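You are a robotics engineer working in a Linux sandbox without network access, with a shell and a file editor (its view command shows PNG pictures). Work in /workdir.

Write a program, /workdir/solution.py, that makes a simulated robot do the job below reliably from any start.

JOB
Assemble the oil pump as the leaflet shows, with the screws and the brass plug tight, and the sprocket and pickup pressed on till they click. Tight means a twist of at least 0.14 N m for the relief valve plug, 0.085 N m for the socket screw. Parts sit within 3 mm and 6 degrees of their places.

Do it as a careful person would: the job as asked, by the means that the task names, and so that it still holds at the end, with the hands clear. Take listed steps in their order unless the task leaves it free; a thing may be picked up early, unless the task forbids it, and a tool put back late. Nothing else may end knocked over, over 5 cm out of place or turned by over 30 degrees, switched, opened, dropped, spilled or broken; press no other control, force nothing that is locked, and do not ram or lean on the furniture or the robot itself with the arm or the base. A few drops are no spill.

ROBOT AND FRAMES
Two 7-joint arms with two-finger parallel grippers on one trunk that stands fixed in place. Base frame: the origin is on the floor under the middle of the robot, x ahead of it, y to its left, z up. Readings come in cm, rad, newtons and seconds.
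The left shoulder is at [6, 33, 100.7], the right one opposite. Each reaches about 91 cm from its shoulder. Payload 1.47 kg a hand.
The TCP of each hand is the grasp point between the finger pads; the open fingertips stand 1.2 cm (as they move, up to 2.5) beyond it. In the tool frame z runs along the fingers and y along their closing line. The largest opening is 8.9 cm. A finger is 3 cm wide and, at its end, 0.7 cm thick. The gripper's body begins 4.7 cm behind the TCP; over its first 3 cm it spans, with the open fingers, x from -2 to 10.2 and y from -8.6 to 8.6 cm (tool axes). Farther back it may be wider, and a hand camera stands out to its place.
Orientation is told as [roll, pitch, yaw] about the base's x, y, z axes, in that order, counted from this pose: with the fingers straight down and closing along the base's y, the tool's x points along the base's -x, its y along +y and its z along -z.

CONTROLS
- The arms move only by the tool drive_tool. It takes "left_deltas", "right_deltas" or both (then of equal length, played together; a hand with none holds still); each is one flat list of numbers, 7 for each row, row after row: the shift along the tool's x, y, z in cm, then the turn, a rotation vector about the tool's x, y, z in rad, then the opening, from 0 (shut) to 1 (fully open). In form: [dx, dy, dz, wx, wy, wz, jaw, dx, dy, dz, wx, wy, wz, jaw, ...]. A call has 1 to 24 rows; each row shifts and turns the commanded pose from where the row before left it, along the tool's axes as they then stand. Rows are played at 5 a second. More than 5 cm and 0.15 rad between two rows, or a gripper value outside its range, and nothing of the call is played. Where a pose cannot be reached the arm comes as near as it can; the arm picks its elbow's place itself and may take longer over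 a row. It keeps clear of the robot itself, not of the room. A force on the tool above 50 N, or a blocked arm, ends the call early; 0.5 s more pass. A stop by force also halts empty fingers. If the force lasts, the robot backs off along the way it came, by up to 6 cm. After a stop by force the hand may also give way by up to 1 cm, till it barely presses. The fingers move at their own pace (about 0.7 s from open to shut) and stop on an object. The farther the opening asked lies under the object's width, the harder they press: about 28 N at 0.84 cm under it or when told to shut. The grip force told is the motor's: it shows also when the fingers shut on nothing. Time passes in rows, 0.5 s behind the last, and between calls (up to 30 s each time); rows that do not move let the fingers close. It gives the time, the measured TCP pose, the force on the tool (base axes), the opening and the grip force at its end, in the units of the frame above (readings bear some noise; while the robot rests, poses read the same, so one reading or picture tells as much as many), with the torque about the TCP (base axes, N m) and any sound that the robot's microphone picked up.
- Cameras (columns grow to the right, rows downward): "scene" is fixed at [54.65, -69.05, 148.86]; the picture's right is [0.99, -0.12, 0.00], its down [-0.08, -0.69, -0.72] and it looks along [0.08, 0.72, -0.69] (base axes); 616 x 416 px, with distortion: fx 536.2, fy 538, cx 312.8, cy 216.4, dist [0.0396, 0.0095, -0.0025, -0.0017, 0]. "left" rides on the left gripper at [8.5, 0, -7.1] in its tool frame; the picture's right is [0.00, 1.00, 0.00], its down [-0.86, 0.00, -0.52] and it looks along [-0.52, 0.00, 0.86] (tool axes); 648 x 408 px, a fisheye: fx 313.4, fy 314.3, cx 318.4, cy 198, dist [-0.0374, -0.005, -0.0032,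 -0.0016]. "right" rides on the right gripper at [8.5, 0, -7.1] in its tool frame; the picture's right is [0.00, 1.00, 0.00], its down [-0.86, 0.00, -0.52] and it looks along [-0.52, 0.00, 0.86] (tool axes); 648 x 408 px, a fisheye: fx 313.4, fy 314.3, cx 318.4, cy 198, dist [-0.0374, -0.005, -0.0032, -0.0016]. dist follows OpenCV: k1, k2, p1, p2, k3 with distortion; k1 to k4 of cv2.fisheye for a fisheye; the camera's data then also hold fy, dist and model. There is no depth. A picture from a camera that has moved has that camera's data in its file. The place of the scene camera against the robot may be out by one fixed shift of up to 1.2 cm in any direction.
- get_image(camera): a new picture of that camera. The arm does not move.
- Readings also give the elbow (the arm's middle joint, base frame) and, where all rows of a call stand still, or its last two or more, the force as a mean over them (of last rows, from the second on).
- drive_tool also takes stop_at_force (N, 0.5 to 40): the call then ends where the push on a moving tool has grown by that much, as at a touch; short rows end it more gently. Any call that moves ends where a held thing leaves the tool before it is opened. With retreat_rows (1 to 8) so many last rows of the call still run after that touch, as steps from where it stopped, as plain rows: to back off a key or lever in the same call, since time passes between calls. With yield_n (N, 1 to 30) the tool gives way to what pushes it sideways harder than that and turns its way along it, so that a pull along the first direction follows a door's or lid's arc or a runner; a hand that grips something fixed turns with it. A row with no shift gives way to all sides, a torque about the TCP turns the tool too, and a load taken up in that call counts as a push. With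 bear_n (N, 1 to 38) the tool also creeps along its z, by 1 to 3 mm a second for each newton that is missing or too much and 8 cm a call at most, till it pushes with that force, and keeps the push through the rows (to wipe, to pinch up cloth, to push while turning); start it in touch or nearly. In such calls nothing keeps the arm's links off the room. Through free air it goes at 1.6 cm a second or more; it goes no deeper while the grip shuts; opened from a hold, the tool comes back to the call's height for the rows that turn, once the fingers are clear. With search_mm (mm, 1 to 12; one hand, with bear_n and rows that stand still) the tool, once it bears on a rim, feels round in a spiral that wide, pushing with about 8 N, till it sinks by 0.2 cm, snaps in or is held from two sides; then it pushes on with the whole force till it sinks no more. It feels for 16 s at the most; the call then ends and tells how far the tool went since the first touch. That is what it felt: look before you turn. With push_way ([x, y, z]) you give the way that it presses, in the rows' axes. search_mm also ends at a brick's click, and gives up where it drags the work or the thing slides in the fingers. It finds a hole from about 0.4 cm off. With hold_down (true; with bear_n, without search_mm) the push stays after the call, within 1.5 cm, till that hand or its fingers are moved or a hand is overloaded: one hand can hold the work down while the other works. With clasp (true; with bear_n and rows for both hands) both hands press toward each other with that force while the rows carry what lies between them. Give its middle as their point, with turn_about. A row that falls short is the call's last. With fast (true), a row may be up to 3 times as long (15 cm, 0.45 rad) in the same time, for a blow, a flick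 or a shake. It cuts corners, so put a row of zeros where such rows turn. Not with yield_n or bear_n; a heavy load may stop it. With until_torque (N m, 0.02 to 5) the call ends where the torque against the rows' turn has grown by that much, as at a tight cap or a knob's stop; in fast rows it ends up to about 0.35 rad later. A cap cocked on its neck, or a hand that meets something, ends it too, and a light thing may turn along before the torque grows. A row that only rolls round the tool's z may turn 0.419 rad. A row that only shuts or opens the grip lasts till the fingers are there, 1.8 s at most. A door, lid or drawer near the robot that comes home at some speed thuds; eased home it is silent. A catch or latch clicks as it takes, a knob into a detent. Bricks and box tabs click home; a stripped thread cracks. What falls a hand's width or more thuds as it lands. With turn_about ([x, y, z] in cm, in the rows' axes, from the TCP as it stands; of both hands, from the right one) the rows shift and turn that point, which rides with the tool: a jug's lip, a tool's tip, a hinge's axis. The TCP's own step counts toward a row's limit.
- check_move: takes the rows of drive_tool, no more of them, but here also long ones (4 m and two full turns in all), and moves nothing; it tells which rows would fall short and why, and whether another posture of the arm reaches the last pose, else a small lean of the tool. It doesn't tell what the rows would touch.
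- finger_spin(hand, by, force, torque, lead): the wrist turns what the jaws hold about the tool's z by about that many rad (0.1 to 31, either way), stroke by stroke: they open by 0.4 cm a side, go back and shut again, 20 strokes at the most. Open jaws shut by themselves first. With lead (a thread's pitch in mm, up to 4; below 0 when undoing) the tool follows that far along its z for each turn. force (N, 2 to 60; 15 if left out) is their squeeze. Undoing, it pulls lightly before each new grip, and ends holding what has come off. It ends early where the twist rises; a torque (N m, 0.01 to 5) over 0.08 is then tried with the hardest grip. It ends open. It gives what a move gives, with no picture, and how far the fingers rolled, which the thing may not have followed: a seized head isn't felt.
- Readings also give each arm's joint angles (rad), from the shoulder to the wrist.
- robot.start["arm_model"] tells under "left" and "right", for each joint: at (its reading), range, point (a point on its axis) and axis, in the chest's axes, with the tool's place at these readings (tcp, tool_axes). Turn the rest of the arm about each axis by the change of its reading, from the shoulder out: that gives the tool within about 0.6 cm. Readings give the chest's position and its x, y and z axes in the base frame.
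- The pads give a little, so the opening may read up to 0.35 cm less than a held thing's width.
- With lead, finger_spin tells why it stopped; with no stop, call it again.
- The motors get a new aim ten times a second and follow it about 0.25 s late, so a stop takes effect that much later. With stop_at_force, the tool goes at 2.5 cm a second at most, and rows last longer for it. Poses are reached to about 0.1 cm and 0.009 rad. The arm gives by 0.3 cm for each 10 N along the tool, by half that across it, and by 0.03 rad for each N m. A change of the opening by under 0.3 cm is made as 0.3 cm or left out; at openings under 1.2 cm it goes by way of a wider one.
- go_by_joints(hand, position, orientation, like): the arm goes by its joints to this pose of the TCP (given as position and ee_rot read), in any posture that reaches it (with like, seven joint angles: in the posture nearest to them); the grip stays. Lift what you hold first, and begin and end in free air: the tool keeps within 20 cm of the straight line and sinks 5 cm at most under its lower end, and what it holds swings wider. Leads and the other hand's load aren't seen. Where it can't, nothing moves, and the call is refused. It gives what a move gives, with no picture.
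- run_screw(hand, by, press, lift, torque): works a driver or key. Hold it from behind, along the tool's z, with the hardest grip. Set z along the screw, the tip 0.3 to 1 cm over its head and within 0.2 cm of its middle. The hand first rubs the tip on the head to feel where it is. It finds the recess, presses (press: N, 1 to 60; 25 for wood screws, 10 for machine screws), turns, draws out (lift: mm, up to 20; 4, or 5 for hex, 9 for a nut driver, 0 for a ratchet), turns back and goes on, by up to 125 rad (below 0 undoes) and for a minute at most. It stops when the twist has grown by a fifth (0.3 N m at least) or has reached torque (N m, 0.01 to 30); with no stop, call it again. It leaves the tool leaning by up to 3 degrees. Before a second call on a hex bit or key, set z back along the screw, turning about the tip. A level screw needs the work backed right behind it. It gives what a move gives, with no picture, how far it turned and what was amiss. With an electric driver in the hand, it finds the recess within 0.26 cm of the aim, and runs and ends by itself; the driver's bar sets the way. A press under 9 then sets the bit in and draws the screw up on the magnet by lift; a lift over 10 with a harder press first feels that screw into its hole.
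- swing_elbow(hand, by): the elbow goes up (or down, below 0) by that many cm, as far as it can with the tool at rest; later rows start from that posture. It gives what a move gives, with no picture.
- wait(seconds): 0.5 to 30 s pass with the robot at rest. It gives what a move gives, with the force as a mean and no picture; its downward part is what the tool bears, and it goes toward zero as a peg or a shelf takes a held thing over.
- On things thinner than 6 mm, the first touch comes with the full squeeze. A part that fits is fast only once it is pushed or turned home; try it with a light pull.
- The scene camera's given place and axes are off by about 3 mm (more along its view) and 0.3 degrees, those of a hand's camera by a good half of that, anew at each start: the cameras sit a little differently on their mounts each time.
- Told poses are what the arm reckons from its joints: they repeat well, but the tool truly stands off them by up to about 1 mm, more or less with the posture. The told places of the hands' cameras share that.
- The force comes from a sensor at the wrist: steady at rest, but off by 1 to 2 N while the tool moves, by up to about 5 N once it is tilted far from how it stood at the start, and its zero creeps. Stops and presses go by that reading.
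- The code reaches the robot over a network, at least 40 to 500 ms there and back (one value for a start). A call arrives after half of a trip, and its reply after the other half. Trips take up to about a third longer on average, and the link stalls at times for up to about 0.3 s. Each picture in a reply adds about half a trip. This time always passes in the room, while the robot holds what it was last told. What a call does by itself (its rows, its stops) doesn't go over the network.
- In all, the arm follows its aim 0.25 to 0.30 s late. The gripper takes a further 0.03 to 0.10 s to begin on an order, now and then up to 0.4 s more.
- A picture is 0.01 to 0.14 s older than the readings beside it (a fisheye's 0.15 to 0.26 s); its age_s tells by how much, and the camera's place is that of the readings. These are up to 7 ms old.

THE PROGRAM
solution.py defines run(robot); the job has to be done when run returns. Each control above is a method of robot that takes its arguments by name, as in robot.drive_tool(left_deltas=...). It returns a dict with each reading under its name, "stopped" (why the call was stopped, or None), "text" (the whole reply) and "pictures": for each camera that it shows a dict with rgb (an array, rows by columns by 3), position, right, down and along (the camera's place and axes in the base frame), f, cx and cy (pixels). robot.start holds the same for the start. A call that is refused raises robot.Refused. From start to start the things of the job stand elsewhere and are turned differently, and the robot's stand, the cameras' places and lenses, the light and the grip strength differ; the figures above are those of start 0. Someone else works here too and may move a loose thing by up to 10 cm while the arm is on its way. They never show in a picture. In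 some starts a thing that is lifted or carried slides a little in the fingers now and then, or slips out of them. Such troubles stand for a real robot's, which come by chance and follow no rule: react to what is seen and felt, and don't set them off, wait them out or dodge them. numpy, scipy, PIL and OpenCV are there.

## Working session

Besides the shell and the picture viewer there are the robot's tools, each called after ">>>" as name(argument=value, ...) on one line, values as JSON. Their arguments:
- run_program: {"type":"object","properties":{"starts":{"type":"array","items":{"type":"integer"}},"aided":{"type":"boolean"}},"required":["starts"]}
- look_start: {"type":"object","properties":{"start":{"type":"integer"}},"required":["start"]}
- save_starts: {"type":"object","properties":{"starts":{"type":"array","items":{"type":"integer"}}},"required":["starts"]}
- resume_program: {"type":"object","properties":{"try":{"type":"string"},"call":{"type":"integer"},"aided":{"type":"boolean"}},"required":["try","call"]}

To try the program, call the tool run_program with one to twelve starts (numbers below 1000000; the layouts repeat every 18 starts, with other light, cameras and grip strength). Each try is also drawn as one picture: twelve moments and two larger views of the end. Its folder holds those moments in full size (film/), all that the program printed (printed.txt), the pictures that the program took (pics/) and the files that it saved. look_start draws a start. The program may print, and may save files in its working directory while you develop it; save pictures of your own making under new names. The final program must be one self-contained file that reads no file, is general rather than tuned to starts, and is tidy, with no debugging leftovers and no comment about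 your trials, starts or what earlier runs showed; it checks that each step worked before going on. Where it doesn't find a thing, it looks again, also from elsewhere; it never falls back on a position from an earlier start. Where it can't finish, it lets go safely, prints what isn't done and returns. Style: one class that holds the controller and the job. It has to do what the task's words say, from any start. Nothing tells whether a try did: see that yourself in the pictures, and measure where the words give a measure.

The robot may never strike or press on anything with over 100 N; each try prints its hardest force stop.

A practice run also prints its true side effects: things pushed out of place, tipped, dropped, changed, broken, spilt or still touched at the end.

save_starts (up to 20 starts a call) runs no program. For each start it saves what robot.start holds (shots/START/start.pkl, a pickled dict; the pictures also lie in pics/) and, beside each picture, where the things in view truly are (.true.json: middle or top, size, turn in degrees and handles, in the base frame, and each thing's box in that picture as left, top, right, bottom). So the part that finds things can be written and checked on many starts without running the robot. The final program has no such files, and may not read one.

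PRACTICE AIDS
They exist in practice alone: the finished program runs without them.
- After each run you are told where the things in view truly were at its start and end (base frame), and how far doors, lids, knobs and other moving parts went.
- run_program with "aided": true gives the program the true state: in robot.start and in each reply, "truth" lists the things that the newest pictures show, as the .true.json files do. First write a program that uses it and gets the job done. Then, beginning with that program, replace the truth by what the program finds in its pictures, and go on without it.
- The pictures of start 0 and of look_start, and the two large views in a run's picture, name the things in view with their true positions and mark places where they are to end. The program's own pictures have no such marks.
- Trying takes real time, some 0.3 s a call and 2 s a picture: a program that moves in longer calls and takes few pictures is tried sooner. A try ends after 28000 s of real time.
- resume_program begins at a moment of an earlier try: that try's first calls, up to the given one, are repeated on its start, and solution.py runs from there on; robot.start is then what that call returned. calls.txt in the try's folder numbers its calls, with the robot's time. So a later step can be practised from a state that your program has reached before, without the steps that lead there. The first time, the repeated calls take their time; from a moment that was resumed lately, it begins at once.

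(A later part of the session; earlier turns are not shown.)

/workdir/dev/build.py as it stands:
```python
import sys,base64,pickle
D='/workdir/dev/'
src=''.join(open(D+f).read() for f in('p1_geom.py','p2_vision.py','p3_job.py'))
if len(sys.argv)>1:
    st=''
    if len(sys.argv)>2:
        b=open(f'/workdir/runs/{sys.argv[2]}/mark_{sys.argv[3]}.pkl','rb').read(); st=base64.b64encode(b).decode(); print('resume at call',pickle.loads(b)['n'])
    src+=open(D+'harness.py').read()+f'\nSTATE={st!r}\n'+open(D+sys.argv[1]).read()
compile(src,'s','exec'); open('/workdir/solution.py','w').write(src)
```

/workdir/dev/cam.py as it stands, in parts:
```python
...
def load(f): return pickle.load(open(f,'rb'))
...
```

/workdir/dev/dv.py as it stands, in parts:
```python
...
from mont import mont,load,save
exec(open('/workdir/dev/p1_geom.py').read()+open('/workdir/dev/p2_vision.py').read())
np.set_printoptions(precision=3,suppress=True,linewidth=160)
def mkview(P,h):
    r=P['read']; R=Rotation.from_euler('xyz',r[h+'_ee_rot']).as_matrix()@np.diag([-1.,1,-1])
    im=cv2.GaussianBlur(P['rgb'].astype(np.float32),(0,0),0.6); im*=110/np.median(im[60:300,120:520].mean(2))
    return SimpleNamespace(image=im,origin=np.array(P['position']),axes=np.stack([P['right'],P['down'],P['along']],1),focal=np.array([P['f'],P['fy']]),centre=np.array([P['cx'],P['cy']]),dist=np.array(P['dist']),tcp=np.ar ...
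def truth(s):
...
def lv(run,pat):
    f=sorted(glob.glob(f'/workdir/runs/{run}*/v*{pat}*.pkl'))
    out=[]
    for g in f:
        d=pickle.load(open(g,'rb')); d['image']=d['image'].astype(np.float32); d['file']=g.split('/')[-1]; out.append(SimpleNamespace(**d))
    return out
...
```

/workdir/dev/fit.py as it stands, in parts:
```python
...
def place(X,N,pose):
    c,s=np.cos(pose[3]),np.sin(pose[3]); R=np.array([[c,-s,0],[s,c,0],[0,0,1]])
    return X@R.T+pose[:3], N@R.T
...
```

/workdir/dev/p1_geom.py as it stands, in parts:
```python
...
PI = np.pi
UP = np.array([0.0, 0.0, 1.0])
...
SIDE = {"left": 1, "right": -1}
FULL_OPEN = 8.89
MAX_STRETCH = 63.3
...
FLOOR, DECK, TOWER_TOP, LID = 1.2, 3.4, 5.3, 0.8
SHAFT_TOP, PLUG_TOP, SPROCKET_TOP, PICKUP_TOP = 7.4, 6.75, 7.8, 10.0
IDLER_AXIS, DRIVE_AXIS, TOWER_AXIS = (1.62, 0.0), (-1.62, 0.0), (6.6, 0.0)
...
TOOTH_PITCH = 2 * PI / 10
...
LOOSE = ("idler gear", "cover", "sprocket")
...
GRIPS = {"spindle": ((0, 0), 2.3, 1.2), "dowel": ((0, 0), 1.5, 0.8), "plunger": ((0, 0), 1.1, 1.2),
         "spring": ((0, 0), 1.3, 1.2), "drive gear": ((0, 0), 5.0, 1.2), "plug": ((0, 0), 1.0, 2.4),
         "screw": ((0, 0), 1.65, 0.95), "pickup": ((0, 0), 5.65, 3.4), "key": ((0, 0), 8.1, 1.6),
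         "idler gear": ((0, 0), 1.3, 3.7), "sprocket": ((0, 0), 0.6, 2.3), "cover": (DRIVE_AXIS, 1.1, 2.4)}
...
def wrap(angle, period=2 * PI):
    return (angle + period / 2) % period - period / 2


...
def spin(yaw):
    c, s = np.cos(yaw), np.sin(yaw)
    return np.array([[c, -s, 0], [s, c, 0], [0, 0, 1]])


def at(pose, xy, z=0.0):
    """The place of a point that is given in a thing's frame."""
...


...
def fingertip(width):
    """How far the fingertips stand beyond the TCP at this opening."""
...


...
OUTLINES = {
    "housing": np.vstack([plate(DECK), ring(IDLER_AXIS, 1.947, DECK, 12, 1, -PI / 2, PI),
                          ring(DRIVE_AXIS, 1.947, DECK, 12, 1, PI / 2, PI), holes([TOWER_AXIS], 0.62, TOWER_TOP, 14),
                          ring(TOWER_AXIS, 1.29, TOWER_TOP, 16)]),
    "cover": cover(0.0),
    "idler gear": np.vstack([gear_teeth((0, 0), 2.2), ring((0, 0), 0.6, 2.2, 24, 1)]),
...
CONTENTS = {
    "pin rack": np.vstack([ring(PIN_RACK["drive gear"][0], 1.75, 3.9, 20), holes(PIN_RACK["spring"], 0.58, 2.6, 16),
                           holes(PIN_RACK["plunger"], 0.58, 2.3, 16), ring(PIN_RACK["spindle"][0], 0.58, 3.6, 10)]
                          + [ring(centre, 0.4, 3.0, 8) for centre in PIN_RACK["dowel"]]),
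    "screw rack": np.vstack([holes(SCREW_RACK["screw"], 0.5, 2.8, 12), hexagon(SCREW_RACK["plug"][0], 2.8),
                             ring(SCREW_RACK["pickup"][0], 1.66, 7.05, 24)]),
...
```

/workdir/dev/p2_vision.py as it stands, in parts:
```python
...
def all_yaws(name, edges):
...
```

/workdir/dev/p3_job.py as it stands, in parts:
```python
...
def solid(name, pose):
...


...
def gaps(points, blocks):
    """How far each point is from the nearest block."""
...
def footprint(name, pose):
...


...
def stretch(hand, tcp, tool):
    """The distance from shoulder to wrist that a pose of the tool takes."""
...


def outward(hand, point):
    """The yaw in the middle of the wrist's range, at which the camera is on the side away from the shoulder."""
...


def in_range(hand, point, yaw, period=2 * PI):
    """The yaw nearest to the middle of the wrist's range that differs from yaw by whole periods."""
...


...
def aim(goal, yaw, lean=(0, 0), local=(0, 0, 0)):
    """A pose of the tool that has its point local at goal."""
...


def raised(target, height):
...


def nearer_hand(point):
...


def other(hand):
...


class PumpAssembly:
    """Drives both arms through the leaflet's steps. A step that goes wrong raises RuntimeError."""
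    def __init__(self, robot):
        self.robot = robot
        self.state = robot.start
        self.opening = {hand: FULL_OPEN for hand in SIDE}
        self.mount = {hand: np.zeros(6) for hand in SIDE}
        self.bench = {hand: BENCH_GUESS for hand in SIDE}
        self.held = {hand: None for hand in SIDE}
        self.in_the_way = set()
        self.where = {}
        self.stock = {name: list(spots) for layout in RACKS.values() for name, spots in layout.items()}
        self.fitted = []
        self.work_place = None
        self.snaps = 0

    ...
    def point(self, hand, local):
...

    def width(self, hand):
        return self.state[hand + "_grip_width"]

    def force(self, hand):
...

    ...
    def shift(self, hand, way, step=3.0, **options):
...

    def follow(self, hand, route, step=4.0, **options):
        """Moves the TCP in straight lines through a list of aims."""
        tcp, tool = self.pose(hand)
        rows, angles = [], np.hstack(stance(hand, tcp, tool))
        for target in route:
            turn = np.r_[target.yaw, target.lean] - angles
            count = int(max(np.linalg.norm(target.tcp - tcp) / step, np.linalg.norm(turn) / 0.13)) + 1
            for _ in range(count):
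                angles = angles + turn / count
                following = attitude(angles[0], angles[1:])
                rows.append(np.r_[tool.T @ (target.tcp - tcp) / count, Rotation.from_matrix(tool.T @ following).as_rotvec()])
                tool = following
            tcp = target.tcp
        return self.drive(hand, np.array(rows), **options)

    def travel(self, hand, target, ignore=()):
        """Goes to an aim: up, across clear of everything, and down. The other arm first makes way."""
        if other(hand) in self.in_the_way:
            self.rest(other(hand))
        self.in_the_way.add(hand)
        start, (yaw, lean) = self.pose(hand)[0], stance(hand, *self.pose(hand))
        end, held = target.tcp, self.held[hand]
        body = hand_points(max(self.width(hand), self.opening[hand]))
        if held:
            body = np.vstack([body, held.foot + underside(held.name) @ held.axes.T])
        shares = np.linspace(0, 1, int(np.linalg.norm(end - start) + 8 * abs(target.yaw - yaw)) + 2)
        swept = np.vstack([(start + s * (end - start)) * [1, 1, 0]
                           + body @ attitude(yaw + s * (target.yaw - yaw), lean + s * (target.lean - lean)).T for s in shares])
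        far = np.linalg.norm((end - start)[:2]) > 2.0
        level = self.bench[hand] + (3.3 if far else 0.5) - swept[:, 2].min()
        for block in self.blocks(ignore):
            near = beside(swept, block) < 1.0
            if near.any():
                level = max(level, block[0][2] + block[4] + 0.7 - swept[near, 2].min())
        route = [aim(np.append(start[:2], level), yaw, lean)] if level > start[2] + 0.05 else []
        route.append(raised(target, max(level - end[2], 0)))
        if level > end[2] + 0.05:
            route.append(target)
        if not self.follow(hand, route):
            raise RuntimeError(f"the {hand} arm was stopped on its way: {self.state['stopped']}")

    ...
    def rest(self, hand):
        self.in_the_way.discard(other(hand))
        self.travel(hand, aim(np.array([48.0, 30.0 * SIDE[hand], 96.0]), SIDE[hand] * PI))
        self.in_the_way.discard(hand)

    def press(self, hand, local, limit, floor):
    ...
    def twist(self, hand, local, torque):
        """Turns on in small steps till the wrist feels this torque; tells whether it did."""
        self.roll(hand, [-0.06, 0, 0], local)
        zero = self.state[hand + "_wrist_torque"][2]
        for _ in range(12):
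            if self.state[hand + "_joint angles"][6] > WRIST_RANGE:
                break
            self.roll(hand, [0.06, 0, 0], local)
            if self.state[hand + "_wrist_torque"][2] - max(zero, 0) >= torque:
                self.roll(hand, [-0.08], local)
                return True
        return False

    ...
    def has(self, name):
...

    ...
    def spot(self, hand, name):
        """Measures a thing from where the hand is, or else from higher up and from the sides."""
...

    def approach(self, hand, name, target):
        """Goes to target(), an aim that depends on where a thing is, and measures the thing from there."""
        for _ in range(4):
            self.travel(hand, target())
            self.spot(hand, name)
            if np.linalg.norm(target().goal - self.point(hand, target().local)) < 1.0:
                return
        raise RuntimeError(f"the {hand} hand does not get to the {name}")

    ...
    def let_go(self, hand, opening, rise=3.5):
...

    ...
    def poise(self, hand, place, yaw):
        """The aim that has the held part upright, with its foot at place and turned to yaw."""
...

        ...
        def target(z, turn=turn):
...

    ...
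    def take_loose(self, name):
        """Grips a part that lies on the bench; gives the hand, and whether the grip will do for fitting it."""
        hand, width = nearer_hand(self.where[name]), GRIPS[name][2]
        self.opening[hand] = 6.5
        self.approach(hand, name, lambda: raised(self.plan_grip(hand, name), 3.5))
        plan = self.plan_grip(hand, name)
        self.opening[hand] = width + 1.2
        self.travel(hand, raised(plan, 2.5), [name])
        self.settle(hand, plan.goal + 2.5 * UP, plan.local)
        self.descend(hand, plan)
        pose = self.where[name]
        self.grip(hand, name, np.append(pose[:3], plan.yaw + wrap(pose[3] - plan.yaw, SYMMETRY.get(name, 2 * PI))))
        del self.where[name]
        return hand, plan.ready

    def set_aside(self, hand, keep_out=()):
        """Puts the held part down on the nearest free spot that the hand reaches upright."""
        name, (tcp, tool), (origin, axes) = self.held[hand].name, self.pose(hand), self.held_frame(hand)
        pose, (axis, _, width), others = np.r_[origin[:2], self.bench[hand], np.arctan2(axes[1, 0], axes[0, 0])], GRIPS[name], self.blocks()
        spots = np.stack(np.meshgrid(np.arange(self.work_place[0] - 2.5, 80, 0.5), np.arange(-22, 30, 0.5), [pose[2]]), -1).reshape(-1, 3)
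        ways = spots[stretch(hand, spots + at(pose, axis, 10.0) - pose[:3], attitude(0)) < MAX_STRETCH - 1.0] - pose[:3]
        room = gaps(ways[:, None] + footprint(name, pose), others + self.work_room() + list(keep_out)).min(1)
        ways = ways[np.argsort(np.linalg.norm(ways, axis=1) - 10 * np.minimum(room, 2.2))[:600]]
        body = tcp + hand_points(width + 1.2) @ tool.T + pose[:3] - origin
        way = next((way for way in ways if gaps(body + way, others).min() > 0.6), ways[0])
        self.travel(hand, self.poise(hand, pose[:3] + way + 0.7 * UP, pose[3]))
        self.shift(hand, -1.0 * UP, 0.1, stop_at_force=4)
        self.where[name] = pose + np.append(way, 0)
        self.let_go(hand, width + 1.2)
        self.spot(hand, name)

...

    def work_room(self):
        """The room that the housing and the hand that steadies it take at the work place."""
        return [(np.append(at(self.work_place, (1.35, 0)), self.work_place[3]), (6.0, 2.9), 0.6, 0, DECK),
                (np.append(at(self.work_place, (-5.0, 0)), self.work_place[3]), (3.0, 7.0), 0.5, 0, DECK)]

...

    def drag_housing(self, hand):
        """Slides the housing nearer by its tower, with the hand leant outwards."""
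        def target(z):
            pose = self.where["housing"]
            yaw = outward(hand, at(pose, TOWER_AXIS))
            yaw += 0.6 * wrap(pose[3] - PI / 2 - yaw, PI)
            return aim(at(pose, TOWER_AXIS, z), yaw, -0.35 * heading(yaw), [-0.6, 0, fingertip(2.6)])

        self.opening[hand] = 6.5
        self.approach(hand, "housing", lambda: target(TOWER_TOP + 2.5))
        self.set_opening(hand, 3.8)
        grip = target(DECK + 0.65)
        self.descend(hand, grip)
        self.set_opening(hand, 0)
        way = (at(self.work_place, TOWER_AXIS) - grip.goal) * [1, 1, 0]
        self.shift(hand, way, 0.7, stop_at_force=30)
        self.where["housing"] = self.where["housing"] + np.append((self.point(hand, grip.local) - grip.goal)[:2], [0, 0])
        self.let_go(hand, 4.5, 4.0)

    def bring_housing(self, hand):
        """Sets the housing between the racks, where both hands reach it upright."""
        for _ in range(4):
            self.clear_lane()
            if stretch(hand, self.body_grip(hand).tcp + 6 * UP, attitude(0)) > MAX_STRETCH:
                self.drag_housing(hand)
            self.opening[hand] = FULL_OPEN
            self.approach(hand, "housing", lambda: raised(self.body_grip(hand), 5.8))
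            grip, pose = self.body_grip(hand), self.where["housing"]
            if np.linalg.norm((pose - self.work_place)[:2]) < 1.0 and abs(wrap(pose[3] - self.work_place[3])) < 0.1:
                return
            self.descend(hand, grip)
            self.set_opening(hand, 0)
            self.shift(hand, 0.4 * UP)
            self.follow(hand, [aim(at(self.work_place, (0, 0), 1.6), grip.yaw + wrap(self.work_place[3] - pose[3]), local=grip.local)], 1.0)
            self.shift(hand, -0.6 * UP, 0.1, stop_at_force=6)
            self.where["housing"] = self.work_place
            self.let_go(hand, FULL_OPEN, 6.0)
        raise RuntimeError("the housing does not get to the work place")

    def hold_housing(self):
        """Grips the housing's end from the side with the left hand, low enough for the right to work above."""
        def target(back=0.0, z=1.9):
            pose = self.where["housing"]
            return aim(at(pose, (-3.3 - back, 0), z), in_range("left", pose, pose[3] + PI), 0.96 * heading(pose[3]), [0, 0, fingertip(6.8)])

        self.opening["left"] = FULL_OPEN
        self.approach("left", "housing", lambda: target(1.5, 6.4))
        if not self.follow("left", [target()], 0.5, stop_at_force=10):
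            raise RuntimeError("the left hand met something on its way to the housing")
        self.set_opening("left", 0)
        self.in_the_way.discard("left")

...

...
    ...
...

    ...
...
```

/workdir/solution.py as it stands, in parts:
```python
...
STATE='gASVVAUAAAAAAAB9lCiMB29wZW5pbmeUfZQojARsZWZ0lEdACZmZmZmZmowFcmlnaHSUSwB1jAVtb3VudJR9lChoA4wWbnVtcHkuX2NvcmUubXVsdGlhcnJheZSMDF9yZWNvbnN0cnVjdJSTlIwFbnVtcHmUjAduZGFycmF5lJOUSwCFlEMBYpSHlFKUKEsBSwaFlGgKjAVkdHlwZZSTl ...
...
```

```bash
    # ---------------------------------------------------------------- fitting

    def height(self, hand, local):
        return self.point(hand, local)[2] - self.where["housing"][2]

    def insert(self, hand, hole, mouth, depth, turn=0.0, enough=None):
        """Lowers the held part's foot from the height mouth into a hole of the housing, or onto a shaft."""
        held, enough = self.held[hand], mouth - (depth - 0.15 if enough is None else enough)

        def target(z):
            pose = self.where["housing"]
            return self.poise(hand, at(pose, hole, z), pose[3] + turn)

        for _ in range(3):
            self.approach(hand, "housing", lambda: target(max(mouth, DECK) + 1.0))
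            self.shift(hand, target(mouth + 0.3).goal - self.point(hand, held.foot), 0.6, stop_at_force=8)
            self.settle(hand, target(mouth + 0.3).goal, held.foot)
            self.shift(hand, (mouth - depth - self.height(hand, held.foot)) * UP, 0.15, stop_at_force=6)
            if self.height(hand, held.foot) > enough:
                self.press(hand, held.foot, 9, self.where["housing"][2] + enough - 0.05)
            if self.height(hand, held.foot) > enough:
                self.drive(hand, np.zeros((3, 6)), bear_n=10, search_mm=3)
            if self.height(hand, held.foot) < max(enough, mouth - depth / 2):
                return
            self.shift(hand, (mouth + 0.5 - self.height(hand, held.foot)) * UP, 0.3)
        raise RuntimeError(f"the {held.name} does not go into its place")

    def leave(self, hand, hole, top, opening):
        """Lets go of the part that has been fitted with its top at this height."""
        name = self.held[hand].name
        self.fitted.append((name, hole, top - max(shape[4] for shape in SHAPES[name])))
        self.shift(hand, 0.1 * UP)
        self.let_go(hand, opening)

    def push_home(self, hand, hole, top, limit, across=0.0):
        """Pushes on a fitted part with the shut fingertips; gives how far its top stands above the height top."""
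        local, pose = np.array([across, 0, fingertip(0)]), self.where["housing"]
        self.opening[hand] = 0
        self.travel(hand, aim(at(pose, hole, top + 1.6), in_range(hand, pose, pose[3]), local=local), ["housing"])
        if not self.shift(hand, -2.1 * UP, 0.15, stop_at_force=4) and limit:
            self.press(hand, local, limit, pose[2] + top - 0.4)
        excess = self.height(hand, local) - top
        self.shift(hand, 2.0 * UP)
        return excess

    def check_seat(self, name, excess):
        if abs(excess) > 0.3:
            raise RuntimeError(f"the {name} stands {excess:+.1f} cm off its seat")

    def set_up(self):
        middle = (self.where["pin rack"] + self.where["screw rack"]) / 2
        self.work_place = np.array([middle[0] - 1.5, middle[1] + 1.35, middle[2], -PI / 2])
        self.bring_housing("right")
        for hand in ("right", "left"):
            self.calibrate(hand)

    def fit_spindle(self):
        self.take_racked("left", "spindle", -PI / 2, -1.0)
        self.insert("left", IDLER_AXIS, FLOOR, 0.8)
        self.leave("left", IDLER_AXIS, DECK - 0.1, 1.55)
        self.check_seat("spindle", self.push_home("left", IDLER_AXIS, DECK - 0.1, 0, -1.0))

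    def fit_idler(self):
        hand = self.fetch("idler gear")
        self.insert(hand, IDLER_AXIS, DECK, 1.1)
        self.leave(hand, IDLER_AXIS, DECK, 4.6)
        self.check_seat("idler gear", self.push_home(hand, IDLER_AXIS, DECK, 6, -1.0))

    def fit_drive_gear(self):
        self.take_racked("left", "drive gear", -PI / 2)
        self.shift("left", 1.0 * UP)
        self.inspect("left", gear_teeth((0, 0), 3.2), [0.15, 0.03, 0.03, 0.2, 0, 0])
        self.insert("left", DRIVE_AXIS, DECK, 2.9, TOOTH_PITCH / 2)
        self.leave("left", DRIVE_AXIS, SHAFT_TOP, 2.2)
        self.check_seat("drive gear", self.push_home("left", DRIVE_AXIS, SHAFT_TOP, 6))

    def fit_dowel(self):
        hole, across = DOWEL_HOLES[self.has("dowel")], (-0.85, 0.6)[self.has("dowel")]
        self.take_racked("left", "dowel", -PI / 2, across)
        self.insert("left", hole, DECK, 0.75)
        self.leave("left", hole, DECK + 1.7, 1.4)
        self.check_seat("dowel", self.push_home("left", hole, DECK + 1.6, 20, 1.3 * across))

    def fit_in_tower(self, name, depth, top):
        self.take_racked("left", name, -PI / 2)
        self.insert("left", TOWER_AXIS, TOWER_TOP, depth)
        self.leave("left", TOWER_AXIS, top, 1.9)
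        self.check_seat(name, self.push_home("left", TOWER_AXIS, TOWER_TOP, 0))

    def fit_plug(self):
        self.hold_housing()
        self.take_racked("right", "plug", -2 * PI / 3)
        self.insert("right", TOWER_AXIS, TOWER_TOP, 0.1, -PI / 2, enough=-0.1)
        self.fitted.append(("plug", TOWER_AXIS, PLUG_TOP - 2.1))
        self.held["right"] = None
        for _ in range(3):
            self.call("finger_spin", hand="right", by=22, force=15, torque=0.06, lead=2.0)
            if self.state["stopped"]:
                break
        self.set_opening("right", 0)
        tight = self.twist("right", np.zeros(3), PLUG_TWIST)
        self.let_go("right", 3.6)
        self.check_seat("plug", self.push_home("right", TOWER_AXIS, PLUG_TOP, 0))
        self.rest("right")
        self.let_go("left", FULL_OPEN, 7.0)
        if not tight:
            raise RuntimeError("the plug is not tight")

    def fit_cover(self):
        hand = self.fetch("cover")

        def target(back, z):
            pose = self.where["housing"]
            return self.poise(hand, at(pose, (-back, 0), z), pose[3])

        for _ in range(3):
            self.approach(hand, "housing", lambda: target(9.0, SHAFT_TOP + 0.9))
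            self.inspect(hand, OUTLINES["cover"], [0.3, 0.1, 0.2, 0.1, 0.02, 0.05])
            self.follow(hand, [target(0, SHAFT_TOP + 0.9), target(0, SHAFT_TOP + 0.3)])
            bore = self.held[hand].foot + self.held[hand].axes @ np.append(DRIVE_AXIS, 0)
            self.settle(hand, at(self.where["housing"], DRIVE_AXIS, SHAFT_TOP + 0.3), bore)
            for _ in range(4):
                self.shift(hand, (DECK - self.height(hand, bore)) * UP, 0.15, stop_at_force=4)
                if self.height(hand, bore) > DECK + 0.15:
                    self.press(hand, bore, 10, self.where["housing"][2] + DECK + 0.1)
            if self.height(hand, bore) < DECK + 0.6:
                self.leave(hand, (0, 0), DECK + 2.7, 3.2)
                self.shift(hand, 2.0 * UP)
                return self.check_seat("cover", self.push_home(hand, (1.7, 1.0), DECK + LID, 20))
            self.shift(hand, (SHAFT_TOP + 0.9 - self.height(hand, bore)) * UP, 0.3)
        raise RuntimeError("the cover does not go over the shaft and the dowels")

    def set_screw(self):
        hole = SCREW_HOLES[self.has("screw")]
        self.take_racked("right", "screw", PI, -0.8 * np.sign(hole[1]))
        self.insert("right", hole, DECK + LID, 0.85, -PI / 2)
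        self.leave("right", hole, DECK + LID + 1.2, 1.5)

    def gauge_key(self):
        """Measures the key's tip in the hand: its length by a touch on the cover, the rest by eye."""
        held, plain = self.held["right"], (1.2, 2.0)
        self.approach("right", "housing", lambda: self.poise("right", at(self.where["housing"], plain, DECK + LID + 1.0), self.where["housing"][3]))
        if self.shift("right", -1.8 * UP, 0.1, stop_at_force=3):
            raise RuntimeError("the key does not touch the cover")
        held.foot = held.foot + [0, 0, self.height("right", held.foot) - DECK - LID]
        self.shift("right", 0.6 * UP)
        tcp, tool = self.pose("right")
        change, share = fit(self.look("right"), KEY_TIP, np.zeros(4), [0.3, 0.15, 0, 0], (tcp + tool @ held.foot, tool @ attitude(0)))
        if share > 0.4:
            held.foot = held.foot + attitude(0) @ change[:3]

    def run_down(self, hole):
        """Drives a screw home with the key, stroke by stroke, and tightens it."""
        hand, tip, stroke = "right", self.held["right"].foot, 5 * PI / 3
        head, misses = DECK + LID + 1.2, 0

        def target(z):
            place = at(self.where["housing"], hole, z) + np.append(0.12 * (misses > 0) * heading(2.4 * misses), 0)
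            return aim(place, outward(hand, place) + 2.4, local=tip)

        self.approach(hand, "housing", lambda: target(head + 0.6))
        self.roll(hand, [(-stroke / 2 - self.state[hand + "_joint angles"][6]) / 4] * 4, tip)
        for _ in range(22):
            self.settle(hand, target(head + 0.15).goal, tip)
            free = self.roll(hand, [0] * 4 + [0.15] * 8 + [(stroke - 1.2) / 10] * 10, tip, bear_n=4, until_torque=0.06)
            centred = np.linalg.norm((self.point(hand, tip) - at(self.where["housing"], hole))[:2]) < 0.35
            depth = self.height(hand, tip)
            if not free and centred and depth < DECK + LID + 0.45 and self.twist(hand, tip, SCREW_TWIST):
                return self.shift(hand, 1.5 * UP, 0.3)
            if centred and depth < head - 0.2:
                head = depth + 0.35
            else:
                misses += 1
            self.shift(hand, (head + 0.5 - depth) * UP, 0.3)
            sixths = min(5, round((self.state[hand + "_joint angles"][6] + stroke / 2) / (PI / 3)))
            self.roll(hand, [-PI / 9] * 3 * sixths + [0], tip)
        raise RuntimeError("a screw does not get tight")

    def tighten_screws(self):
        self.take_racked("right", "key", -PI / 2)
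        self.gauge_key()
        for hole in SCREW_HOLES:
            self.run_down(hole)

    def return_key(self):
        hand, tip = "right", self.held["right"].foot

        def target(xy, z):
            pose = self.where["key block"]
            return self.poise(hand, at(pose, xy, z), pose[3])

        for _ in range(3):
            self.approach(hand, "key block", lambda: target((0, -3.0), BLOCK_TOP + 2.0))
            self.travel(hand, target((0, 0), BLOCK_TOP + 0.8))
            self.settle(hand, target((0, 0), BLOCK_TOP + 0.3).goal, tip)
            for feeling in (False, True):
                if feeling:
                    self.drive(hand, np.zeros((3, 6)), bear_n=5, search_mm=3)
                self.shift(hand, (target((0, 0), BLOCK_FLOOR + 0.05).goal - self.point(hand, tip)) * UP, 0.2, stop_at_force=4)
                if self.point(hand, tip)[2] < target((0, 0), BLOCK_TOP - 2.0).goal[2]:
                    self.stock["key"].append((0.0, 0.0))
                    return self.let_go(hand, 3.0, 4.0)
        raise RuntimeError("the key does not go into its block")

    def snap_home(self, hand, name, hole, top, snaps):
        """Presses a part on till it has clicked."""
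        for _ in range(2):
            if self.snaps > snaps or self.push_home(hand, hole, top, 46) > 0.5:
                break
        if self.snaps == snaps:
            raise RuntimeError(f"the {name} has not clicked home")

    def fit_sprocket(self):
        hand, snaps = self.fetch("sprocket"), self.snaps
        self.insert(hand, DRIVE_AXIS, SHAFT_TOP, 1.1, -PI / 2, enough=0.8)
        self.leave(hand, DRIVE_AXIS, SPROCKET_TOP, 3.2)
        self.snap_home(hand, "sprocket", DRIVE_AXIS, SPROCKET_TOP, snaps)

    def fit_pickup(self):
        snaps = self.snaps
        self.take_racked("right", "pickup", PI)
        self.insert("right", PICKUP_AXIS, DECK + 1.6, 1.2, -PI / 2, enough=0.8)
        self.leave("right", PICKUP_AXIS, PICKUP_TOP, 4.3)
        self.snap_home("right", "pickup", PICKUP_AXIS, PICKUP_TOP, snaps)

    def wake(self):
        """Unwinds both arms into the posture from which the whole bench is in easy reach."""
        for hand in SIDE:
            self.call("go_by_joints", hand=hand, position=[45.0, 28.0 * SIDE[hand], 100.0], orientation=[0.0, 0.0, PI],
                      like=REST_JOINTS)

    def steps(self):
        return [("ready the arms", self.wake), ("find the parts", self.survey), ("set up the housing", self.set_up),
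                ("fit the spindle", self.fit_spindle), ("fit the idler gear", self.fit_idler),
                ("fit the drive gear", self.fit_drive_gear), ("fit the first dowel", self.fit_dowel),
                ("fit the second dowel", self.fit_dowel),
                ("fit the plunger", lambda: self.fit_in_tower("plunger", 0.95, TOWER_TOP - 3.0)),
                ("fit the spring", lambda: self.fit_in_tower("spring", 1.1, TOWER_TOP - 0.8)),
                ("screw in the plug", self.fit_plug), ("fit the cover", self.fit_cover),
                *[(f"set screw {k + 1}", self.set_screw) for k in range(len(SCREW_HOLES))],
                ("tighten the screws", self.tighten_screws), ("put the key back", self.return_key),
                ("press on the sprocket", self.fit_sprocket), ("press in the pickup", self.fit_pickup)]
E
python3 - <<'E'
s=open('/workdir/dev/p1_geom.py').read()
s=s.replace("MAX_STRETCH = 63.3\n","MAX_STRETCH = 63.3\nWRIST_RANGE = 2.95\n")
s=s.replace('''# What stands in the racks at the start''','''KEY_TIP = np.vstack([[[0, side * 0.215, z, 0, 0, 1, 0, side, 0, 0] for side in (1, -1) for z in np.linspace(0, 0.9, 7)],
                     ring((0, 0), 0.215, 0, 7, 0, PI - 0.7, 1.4)])

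# What stands in the racks at the start''')
open('/workdir/dev/p1_geom.py','w').write(s)
E
cat old/e0.py 2>/dev/null; grep -n "wake" -B2 -A6 ../runs/007*/solution.py | tail -30
```

```text
455-        self.travel(hand, np.array([48.0, 30.0 * SIDE[hand], 96.0]), SIDE[hand] * PI)
456-
457:    def wake(self, hand):
458-        """Unwinds the arm into the posture from which the whole bench is in easy reach."""
459-        self.call("go_by_joints", hand=hand, position=[45.0, 28.0 * SIDE[hand], 100.0], orientation=[0.0, 0.0, PI],
460-                  like=REST_JOINTS)
461-        self.yaw[hand], self.lean[hand] = SIDE[hand] * PI, np.zeros(2)
462-
463-    def blocks(self, ignore=()):
--
722-def run(robot):
723-    j=Dev(robot)
724:    j.wake('left'); j.wake('right'); j.survey(); j.mark('survey')
725-    j.bring_housing(); j.calibrate('right'); j.rest('right'); j.calibrate('left'); j.mark('cal')
726-    h='left'
727-    def Y(): return j.where['housing'][3]+2*PI
728-    def rel(name,w):
729-        j.set_opening(h,w); j.show(h,'released'); j.shift(h,3.5*UP); j.fitted.append(name); j.snap(h,'done'+name)
730-    l=j.take_racked(h,'spindle',1.5*PI,-0.7,1.3,1.2)
```

```bash
cd /workdir/dev && df -h /workdir | tail -1; ls ../runs/005_start2/pics ../runs/007*/pics | head -20; grep -A16 finger_spin ../runs/015*/printed.txt | cut -c1-200 | head -30;  grep finger_spin ../runs/017*/printed.txt | cut -c1-200; ls ../runs/005_start2
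```

```text
/dev/vda        252G  2.1G   80G   3% /
../runs/005_start2/pics:
000_left.json
000_left.png
000_right.json
000_right.png
000_scene.json
000_scene.png
006_left.json
006_left.png
011_right.json
011_right.png
015_right.json
015_right.png

../runs/007_start4/pics:
000_left.json
000_left.png
000_right.json
000_right.png
000_scene.json
   [313 541s] finger_spin the twist at the wrist rose to the torque asked for {'fingers rolled': 17.645, 'strokes': 8}
    z 81.94 w 3.59 F [-0.2, 0.1, 0.1] T [0.0, -0.04, 0.0]
== mark snug call 316 t 543.0
0 1.319 0.11 0.05 2.39 [-0.9, -0.4, 0.4]
1 1.257 0.17 0.02 2.39 [0.0, -0.3, 0.1]
2 1.203 0.17 0.01 2.39 [-0.7, -0.5, 0.8]
3 1.141 0.21 -0.06 2.39 [-0.3, -0.1, 0.1]
4 1.082 0.19 -0.04 2.39 [-0.8, -0.6, 0.7]
5 1.028 0.32 -0.1 2.39 [-0.3, -0.4, 0.2]
6 0.979 0.59 -0.4 2.44 [-2.9, 1.3, 0.9]
7 0.909 0.55 -0.42 2.52 [-2.4, -0.2, 0.0]
8 0.852 0.46 -0.34 2.6 [-2.0, -0.5, 0.4]
9 0.789 0.44 -0.18 2.65 [-1.3, 0.3, 0.3]
10 0.728 0.48 -0.26 2.69 [-2.5, 0.8, 0.1]
11 0.665 0.37 -0.36 2.73 [-0.7, 0.4, 0.2]
12 0.607 0.4 -0.11 2.73 [-0.6, -0.2, 0.2]
13 0.546 0.24 -0.29 2.75 [-0.6, 0.0, 0.3]
   [317 555s] finger_spin the twist at the wrist rose to the torque asked for {'fingers rolled': 0.192, 'strokes': 2}
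calls.txt
film
film.png
pics
printed.txt
s0.pkl
s1.pkl
s2.pkl
solution.py
```

```bash
cd /workdir/dev && python3 - <<'E'
s=open('p3_job.py').read()
def R(a,b,n=1):
    global s
    assert s.count(a)>=1,a
    assert n==0 or s.count(a)==n,(s.count(a),a)
    s=s.replace(a,b)
R("        self.in_the_way = set()\n","        self.busy = None\n")
R('''        if other(hand) in self.in_the_way:
            self.rest(other(hand))
        self.in_the_way.add(hand)
        start, (yaw, lean) = self.pose(hand)[0], stance(hand, *self.pose(hand))
''','''        if self.busy == other(hand):
            self.rest(other(hand))
        self.busy = hand
        start, (yaw, lean) = self.pose(hand)[0], self.stance(hand)
''')
R('''        self.in_the_way.discard(other(hand))
        self.travel(hand, aim(np.array([48.0, 30.0 * SIDE[hand], 96.0]), SIDE[hand] * PI))
        self.in_the_way.discard(hand)
''','''        self.busy = None
        self.travel(hand, aim(np.array([48.0, 30.0 * SIDE[hand], 96.0]), SIDE[hand] * PI))
        self.busy = None
''')
R('''        self.in_the_way.discard("left")
''','''        self.busy = None
''')
R("np.hstack(stance(hand, tcp, tool))","np.hstack(self.stance(hand))")
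R('''    def width(self, hand):''','''    def wrist(self, hand):
        return self.state[hand + "_joint angles"][6]

    def stance(self, hand):
        """The tool's yaw and lean now; the wrist's angle tells which way round it is wound."""
        tcp, tool = self.pose(hand)
        (yaw, lean), rough = stance(hand, tcp, tool), outward(hand, tcp) - self.wrist(hand)
        return rough + wrap(yaw - rough), lean

    def width(self, hand):''')
R('self.state[hand + "_joint angles"][6] >','self.wrist(hand) >')
R('- self.state[hand + "_joint angles"][6])','- self.wrist(hand))')
R('(self.state[hand + "_joint angles"][6] +','(self.wrist(hand) +')
R('''        self.roll(hand, [-0.06, 0, 0], local)
        zero = self.state[hand + "_wrist_torque"][2]
        for _ in range(12):''','''        self.roll(hand, [-0.04, 0, 0], local)
        zero = self.state[hand + "_wrist_torque"][2]
        for _ in range(20):''')
R("self.roll(hand, [0.06, 0, 0], local)","self.roll(hand, [0.045, 0, 0], local)")
R('''    def approach(self, hand, name, target):
        """Goes to target(), an aim that depends on where a thing is, and measures the thing from there."""
        for _ in range(4):
            self.travel(hand, target())
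            self.spot(hand, name)
            if np.linalg.norm''','''    def approach(self, hand, name, target, fitting=False):
        """Goes to target(), an aim that depends on where a thing is, and measures the thing from there.
        For fitting, a housing that has strayed from the work place is brought back first."""
        for _ in range(5):
            self.travel(hand, target())
            self.spot(hand, name)
            if fitting and self.strayed(2.5, 0.3):
                self.bring_housing(other(hand) if self.held[hand] else hand)
            elif np.linalg.norm''')
R('''lambda: target(1.5, 6.4))''','''lambda: target(1.5, 6.4), fitting=True)''')
R('''lambda: target(max(mouth, DECK) + 1.0))''','''lambda: target(max(mouth, DECK) + 1.0), fitting=True)''')
R('''lambda: target(9.0, SHAFT_TOP + 0.9))''','''lambda: target(9.0, SHAFT_TOP + 0.9), fitting=True)''')
R('''lambda: target(head + 0.6))''','''lambda: target(head + 0.6), fitting=True)''')
R('''        held, plain = self.held["right"], (1.2, 2.0)
        self.approach("right", "housing", lambda: self.poise("right", at(self.where["housing"], plain, DECK + LID + 1.0), self.where["housing"][3]))
''','''        def target():
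            pose = self.where["housing"]
            return self.poise("right", at(pose, (1.2, 2.0), DECK + LID + 1.0), pose[3])

        held = self.held["right"]
        self.approach("right", "housing", target, fitting=True)
''')
R('''        hand, width = nearer_hand(self.where[name]), GRIPS[name][2]
''','''        hand, width = nearer_hand(self.where[name]), GRIPS[name][2]
        hand = other(hand) if self.held[hand] else hand
''')
a=s.index("    def work_room(self):"); b=s.index("    def drag_housing")
s=s[:a]+'''    def strayed(self, distance, angle):
        off = self.where["housing"] - self.work_place
        return np.hypot(*off[:2]) > distance or abs(wrap(off[3])) > angle

    def work_room(self, name):
        """The room that a loose part has to leave to the housing and to the hands that move or steady it."""
        start, goal = self.where["housing"], self.work_place
        lane = [np.r_[start[:3] + s * (goal - start)[:3], start[3]] for s in np.linspace(0, 1, 12)] + [goal]
        room = [block for pose in lane for block in solid("housing", pose)]
        room += [(pose, (1.6, 5.3), 0, 0, DECK) for pose in (lane[0], lane[-2], goal)]
        if name != "idler gear" and not self.has("plug"):
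            room.append((np.append(at(goal, (-5.0, 0)), goal[3]), (3.0, 7.0), 0.5, 0, DECK))
        return room

    def clear_lane(self):
        """Takes the loose parts out of the housing's way to the work place."""
        for _ in range(5):
            blocking = [name for name in LOOSE if name in self.where
                        and gaps(footprint(name, self.where[name]), self.work_room(name)).min() < 0.5]
            if not blocking:
                return
            self.set_aside(self.take_loose(blocking[0])[0])

    def body_grip(self, hand):
        pose = self.where["housing"]
        return aim(at(pose, (0, 0), 1.7), in_range(hand, pose, pose[3], PI), local=[0, 0, fingertip(6.8)])

'''+s[b:]
R("def set_aside(self, hand, keep_out=()):","def set_aside(self, hand):")
R("others + self.work_room() + list(keep_out))","others + self.work_room(name))")
R('''            grip, pose = self.body_grip(hand), self.where["housing"]
            if np.linalg.norm((pose - self.work_place)[:2]) < 1.0 and abs(wrap(pose[3] - self.work_place[3])) < 0.1:
                return
''','''            if not self.strayed(1.0, 0.1):
                return
            grip, pose = self.body_grip(hand), self.where["housing"]
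            if stretch(hand, grip.tcp, grip.tool) > MAX_STRETCH:
                continue
''')
R("raised(self.body_grip(hand), 5.8)","raised(self.body_grip(hand), 5.3)")
R("at(self.work_place, (0, 0), 1.6)","at(self.work_place, (0, 0), 2.1)")
R("self.let_go(hand, FULL_OPEN, 6.0)","self.let_go(hand, FULL_OPEN, 5.3)")
R('''local=local), ["housing"])''','''local=local))''')
R('''        self.check_seat("plug", self.push_home("right", TOWER_AXIS, PLUG_TOP, 0))
        self.rest("right")
        self.let_go("left", FULL_OPEN, 7.0)
''','''        self.rest("right")
        self.let_go("left", FULL_OPEN, 7.0)
        self.check_seat("plug", self.push_home("left", TOWER_AXIS, PLUG_TOP, 0))
''')
R('''    def insert(self, hand, hole, mouth, depth, turn=0.0, enough=None):''','''    def insert(self, hand, hole, mouth, depth, turn=0.0, enough=None, retry_turn=0.0):''')
R('''            self.shift(hand, (mouth + 0.5 - self.height(hand, held.foot)) * UP, 0.3)
''','''            self.shift(hand, (mouth + 0.5 - self.height(hand, held.foot)) * UP, 0.3)
            turn += retry_turn
''')
R('''DECK, 2.9, TOOTH_PITCH / 2)''','''DECK, 2.9, TOOTH_PITCH / 2, retry_turn=TOOTH_PITCH / 3)''')
open('p3_job.py','w').write(s)
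E
cat > harness.py <<'E'

import pickle, base64, time, traceback
np.set_printoptions(precision=2, suppress=True, linewidth=170)
class Dev(PumpAssembly):
    n = 0; tag = ''; done = 0; pics = 0
    def call(self, control, **a):
        self.n += 1
        try: super().call(control, **a)
        finally:
            r = self.state
            stop = (r['stopped'] or '').split(';')[0].replace('the force on the tool changed by as much as was asked', 'touch')
            extra = {k: v for k, v in r.items() if k in ('heard', 'fingers rolled') or 'first touch' in k}
            if stop or extra: print('      [%d %.0fs]' % (self.n, r['clock']), control, stop, extra or '')
    def look(self, hand):
        self.n += 1; v = super().look(hand)
        d = dict(vars(v)); d['image'] = cv2.imencode('.png', np.clip(v.image * 0.7, 0, 255).astype(np.uint8))[1]
        d.update(where=dict(self.where), held=self.held[hand], fitted=list(self.fitted), stock=self.stock, bench=self.bench[hand])
        pickle.dump(d, open('v%04d_%s.pkl' % (self.n, self.tag or (self.held[hand].name if self.held[hand] else '')), 'wb'))
        return v
    def snap(self, hand, tag):
        self.tag = tag; v = self.look(hand); self.tag = ''; return v
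    def mark(self, name):
        self.call('wait', seconds=0.5)
        d = {k: v for k, v in vars(self).items() if k not in ('robot', 'state')}
        pickle.dump(d, open('mark_%s.pkl' % name, 'wb')); print('== mark', name, 'call', self.n, 't', self.state['clock'])
    def restore(self):
        if STATE: vars(self).update(pickle.loads(base64.b64decode(STATE)))
    def match(self, view, name, centre, span, yaws, extra=()):
        p, s = super().match(view, name, centre, span, yaws, extra)
        if np.ndim(span) == 0 or s > 0.4: print('    match[%d]' % self.n, name, np.max(span), p, round(s, 2))
        return p, s
    def grip(self, hand, name, pose):
        try: super().grip(hand, name, pose)
        finally: print('   grip', hand, name, self.width(hand), self.force(hand), self.held[hand] and self.held[hand].foot)
        self.snap(hand, 'grip ' + name)
    def inspect(self, hand, edges, slack):
        h = self.held[hand]; f, a = h.foot, h.axes; r = super().inspect(hand, edges, slack)
        print('   inspect', r, h.foot - f, Rotation.from_matrix(h.axes @ a.T).as_rotvec()); return r
    def press(self, hand, local, limit, floor):
        a = self.height(hand, local); super().press(hand, local, limit, floor); print('   press', limit, '%.2f -> %.2f' % (a, self.height(hand, local)), self.force(hand))
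    def leave(self, hand, hole, top, opening):
        h = self.held[hand]; print('   leave', h.name, self.point(hand, h.foot) - at(self.where['housing'], hole), self.width(hand)); super().leave(hand, hole, top, opening)
    def push_home(self, hand, hole, top, limit, across=0.0):
        r = super().push_home(hand, hole, top, limit, across); print('   excess %.2f' % r); return r
    def twist(self, hand, local, torque):
        n = self.n; r = super().twist(hand, local, torque); print('   twist', r, self.n - n, 'z %.2f' % self.height(hand, local)); return r
    def roll(self, hand, angles, local, **o):
        r = super().roll(hand, angles, local, **o)
        if 'bear_n' in o: print('    stroke', (self.point(hand, local) - self.where['housing'][:3]) @ spin(self.where['housing'][3]))
        elif len(angles) == 3: print('%.2f' % self.state[hand + '_wrist_torque'][2], end=' ')
        return r
    def gauge_key(self):
        a = self.held['right'].foot; super().gauge_key(); print('   key', a, self.held['right'].foot)
    def calibrate(self, hand):
        super().calibrate(hand); print('   cal', self.where['housing'], self.mount[hand][:3], self.mount[hand][3:] * 100)
    def plan_grip(self, hand, name):
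        p = super().plan_grip(hand, name); print('    plan', hand, name, np.degrees(p.yaw).round(), np.degrees(p.lean).round(), p.ready); return p
E
cat > full.py <<'E'
def run(robot):
    j=Dev(robot); j.restore(); import sys,io
    out=sys.stdout; sys.stdout=open('log.txt','w',buffering=1); end='ALL DONE'
    for k,(name,step) in enumerate(j.steps()):
        if k<j.done: continue
        print('##',name)
        try: step()
        except Exception as e:
            end='FAIL %s: %s (call %d)'%(name,e,j.n); traceback.print_exc(file=sys.stdout); j.held={h:None for h in SIDE}
            for h in SIDE: j.snap(h,'fail')
            break
        j.done=k+1; j.mark(str(k+1))
    else: j.rest(j.busy)
    print(end); sys.stdout=out; print(end)
E
python3 - <<'E'
s=open('/workdir/dev/dv.py').read()
s=s.replace("open('/workdir/dev/p2_vision.py').read())","open('/workdir/dev/p2_vision.py').read()+open('/workdir/dev/p3_job.py').read())")
s=s.replace("d['image']=d['image'].astype(np.float32);","d['image']=d['image'].astype(np.float32) if d['image'].ndim==3 else cv2.imdecode(d['image'],1).astype(np.float32)/0.7;")
open('/workdir/dev/dv.py','w').write(s)
E
cat > t.py <<'E'
from dv import *
for s in (2,6,15):
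    j=PumpAssembly(SimpleNamespace(start={})); T=truth(s)
    for k,y in enumerate((19,-23,-2)):
        P=pickle.load(open(f'/workdir/runs/005_start{s}/s{k}.pkl','rb')); h='left' if k==0 else 'right'
        v=mkview(P,h); v.hand=h; t=time.time()
        for name in OUTLINES:
            p,sh=j.match(v,name,[71,y],(20,16),all_yaws(name,OUTLINES[name]),[CONTENTS[name]] if name in CONTENTS else [])
            if sh>0.35: print(s,k,name,p,round(sh,2),'OK' if np.linalg.norm((p-T[name])[:2])<1 else 'false')
        print(time.time()-t)
E
python3 t.py; python3 build.py full.py
```

```text
2 0 housing [81.474 12.567 73.195  7.845] 0.38 false
2 0 cover [82.404 11.944 74.29   4.695] 1.0 OK
2 0 idler gear [72.891 14.072 74.     0.054] 0.92 OK
2 0 sprocket [83.179 13.282 74.     0.288] 0.48 false
2 0 pin rack [61.618 18.543 74.254 -0.006] 0.72 OK
2 0 screw rack [61.619 19.05  74.283 -0.005] 0.54 false
2 0 key block [63.931 14.749 74.     1.573] 0.42 false
11.249496459960938
2 1 sprocket [ 69.876 -16.873  74.     -0.07 ] 0.84 OK
2 1 pin rack [ 61.69  -23.761  74.278  -0.001] 0.54 false
2 1 screw rack [ 61.676 -23.279  74.221  -0.   ] 0.78 OK
2 1 key block [ 75.615 -26.496  74.      0.013] 0.64 OK
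10.740806341171265
2 2 housing [68.123 -0.542 74.069  5.124] 0.9 OK
2 2 cover [82.367 11.989 74.159  4.699] 0.93 OK
2 2 idler gear [72.841 14.266 74.     0.059] 0.92 OK
2 2 sprocket [ 69.85  -16.795  74.      0.377] 0.89 OK
2 2 pin rack [61.558 14.357 74.141  3.137] 0.45 false
2 2 screw rack [78.169 11.049 73.93   4.713] 0.43 false
10.59551739692688
6 0 cover [87.172 18.906 74.097  5.287] 0.99 OK
6 0 idler gear [63.677 14.134 74.     0.307] 0.65 false
6 0 sprocket [86.29  16.582 74.     0.17 ] 0.48 false
6 0 pin rack [61.429 18.397 74.046 -0.008] 0.71 OK
6 0 screw rack [61.433 18.895 74.069 -0.007] 0.51 false
6 0 key block [83.391 20.41  74.     0.573] 0.56 false
10.644165277481079
6 1 cover [ 88.479 -23.8    74.837   1.3  ] 0.39 false
6 1 idler gear [ 63.634 -26.196  74.      0.301] 0.38 false
6 1 sprocket [ 73.452 -17.772  74.      0.109] 0.86 OK
6 1 pin rack [ 61.439 -24.367  73.989   0.   ] 0.59 false
6 1 screw rack [ 61.445 -23.714  73.98    0.001] 0.85 OK
6 1 key block [ 75.444 -26.736  74.      0.01 ] 0.6 OK
10.74990963935852
6 2 housing [73.828 -3.432 73.878  4.788] 0.98 OK
6 2 cover [74.308 -2.185 75.133  1.655] 0.37 false
6 2 idler gear [64.859  0.402 74.     0.223] 0.95 OK
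6 2 sprocket [ 73.387 -17.748  74.      0.108] 0.76 OK
6 2 pin rack [61.387 14.932 73.892  0.   ] 0.51 false
6 2 key block [72.919 -5.493 74.     1.644] 0.38 false
10.625030040740967
15 0 cover [72.208 25.328 73.885  4.993] 0.95 OK
15 0 idler gear [80.998  9.844 74.     0.361] 0.94 OK
15 0 sprocket [81.363  9.593 74.     0.233] 0.47 false
15 0 pin rack [61.498 18.516 73.971  6.281] 0.71 OK
15 0 screw rack [61.501 17.992 74.042 -0.001] 0.49 false
15 0 key block [60.053 14.866 74.     0.008] 0.44 false
10.592043399810791
15 1 idler gear [ 77.799 -31.483  74.      0.207] 0.36 false
15 1 sprocket [82.793 -7.003 74.     0.248] 0.63 OK
15 1 pin rack [ 61.635 -24.378  74.054   3.142] 0.52 false
15 1 screw rack [ 61.636 -23.656  74.042  -0.   ] 0.75 OK
15 1 key block [ 75.587 -26.729  74.      0.002] 0.63 OK
10.676332712173462
15 2 housing [71.037 -1.454 73.897  4.942] 0.82 OK
15 2 cover [71.178 -0.933 75.972  1.801] 0.38 false
15 2 idler gear [81.21   9.372 74.     0.353] 0.86 OK
15 2 sprocket [82.864 -7.106 74.     0.205] 0.88 OK
15 2 pin rack [61.65  14.779 73.92   3.135] 0.42 false
15 2 key block [70.135 -2.39  74.     1.789] 0.37 false
10.89638638496399
```

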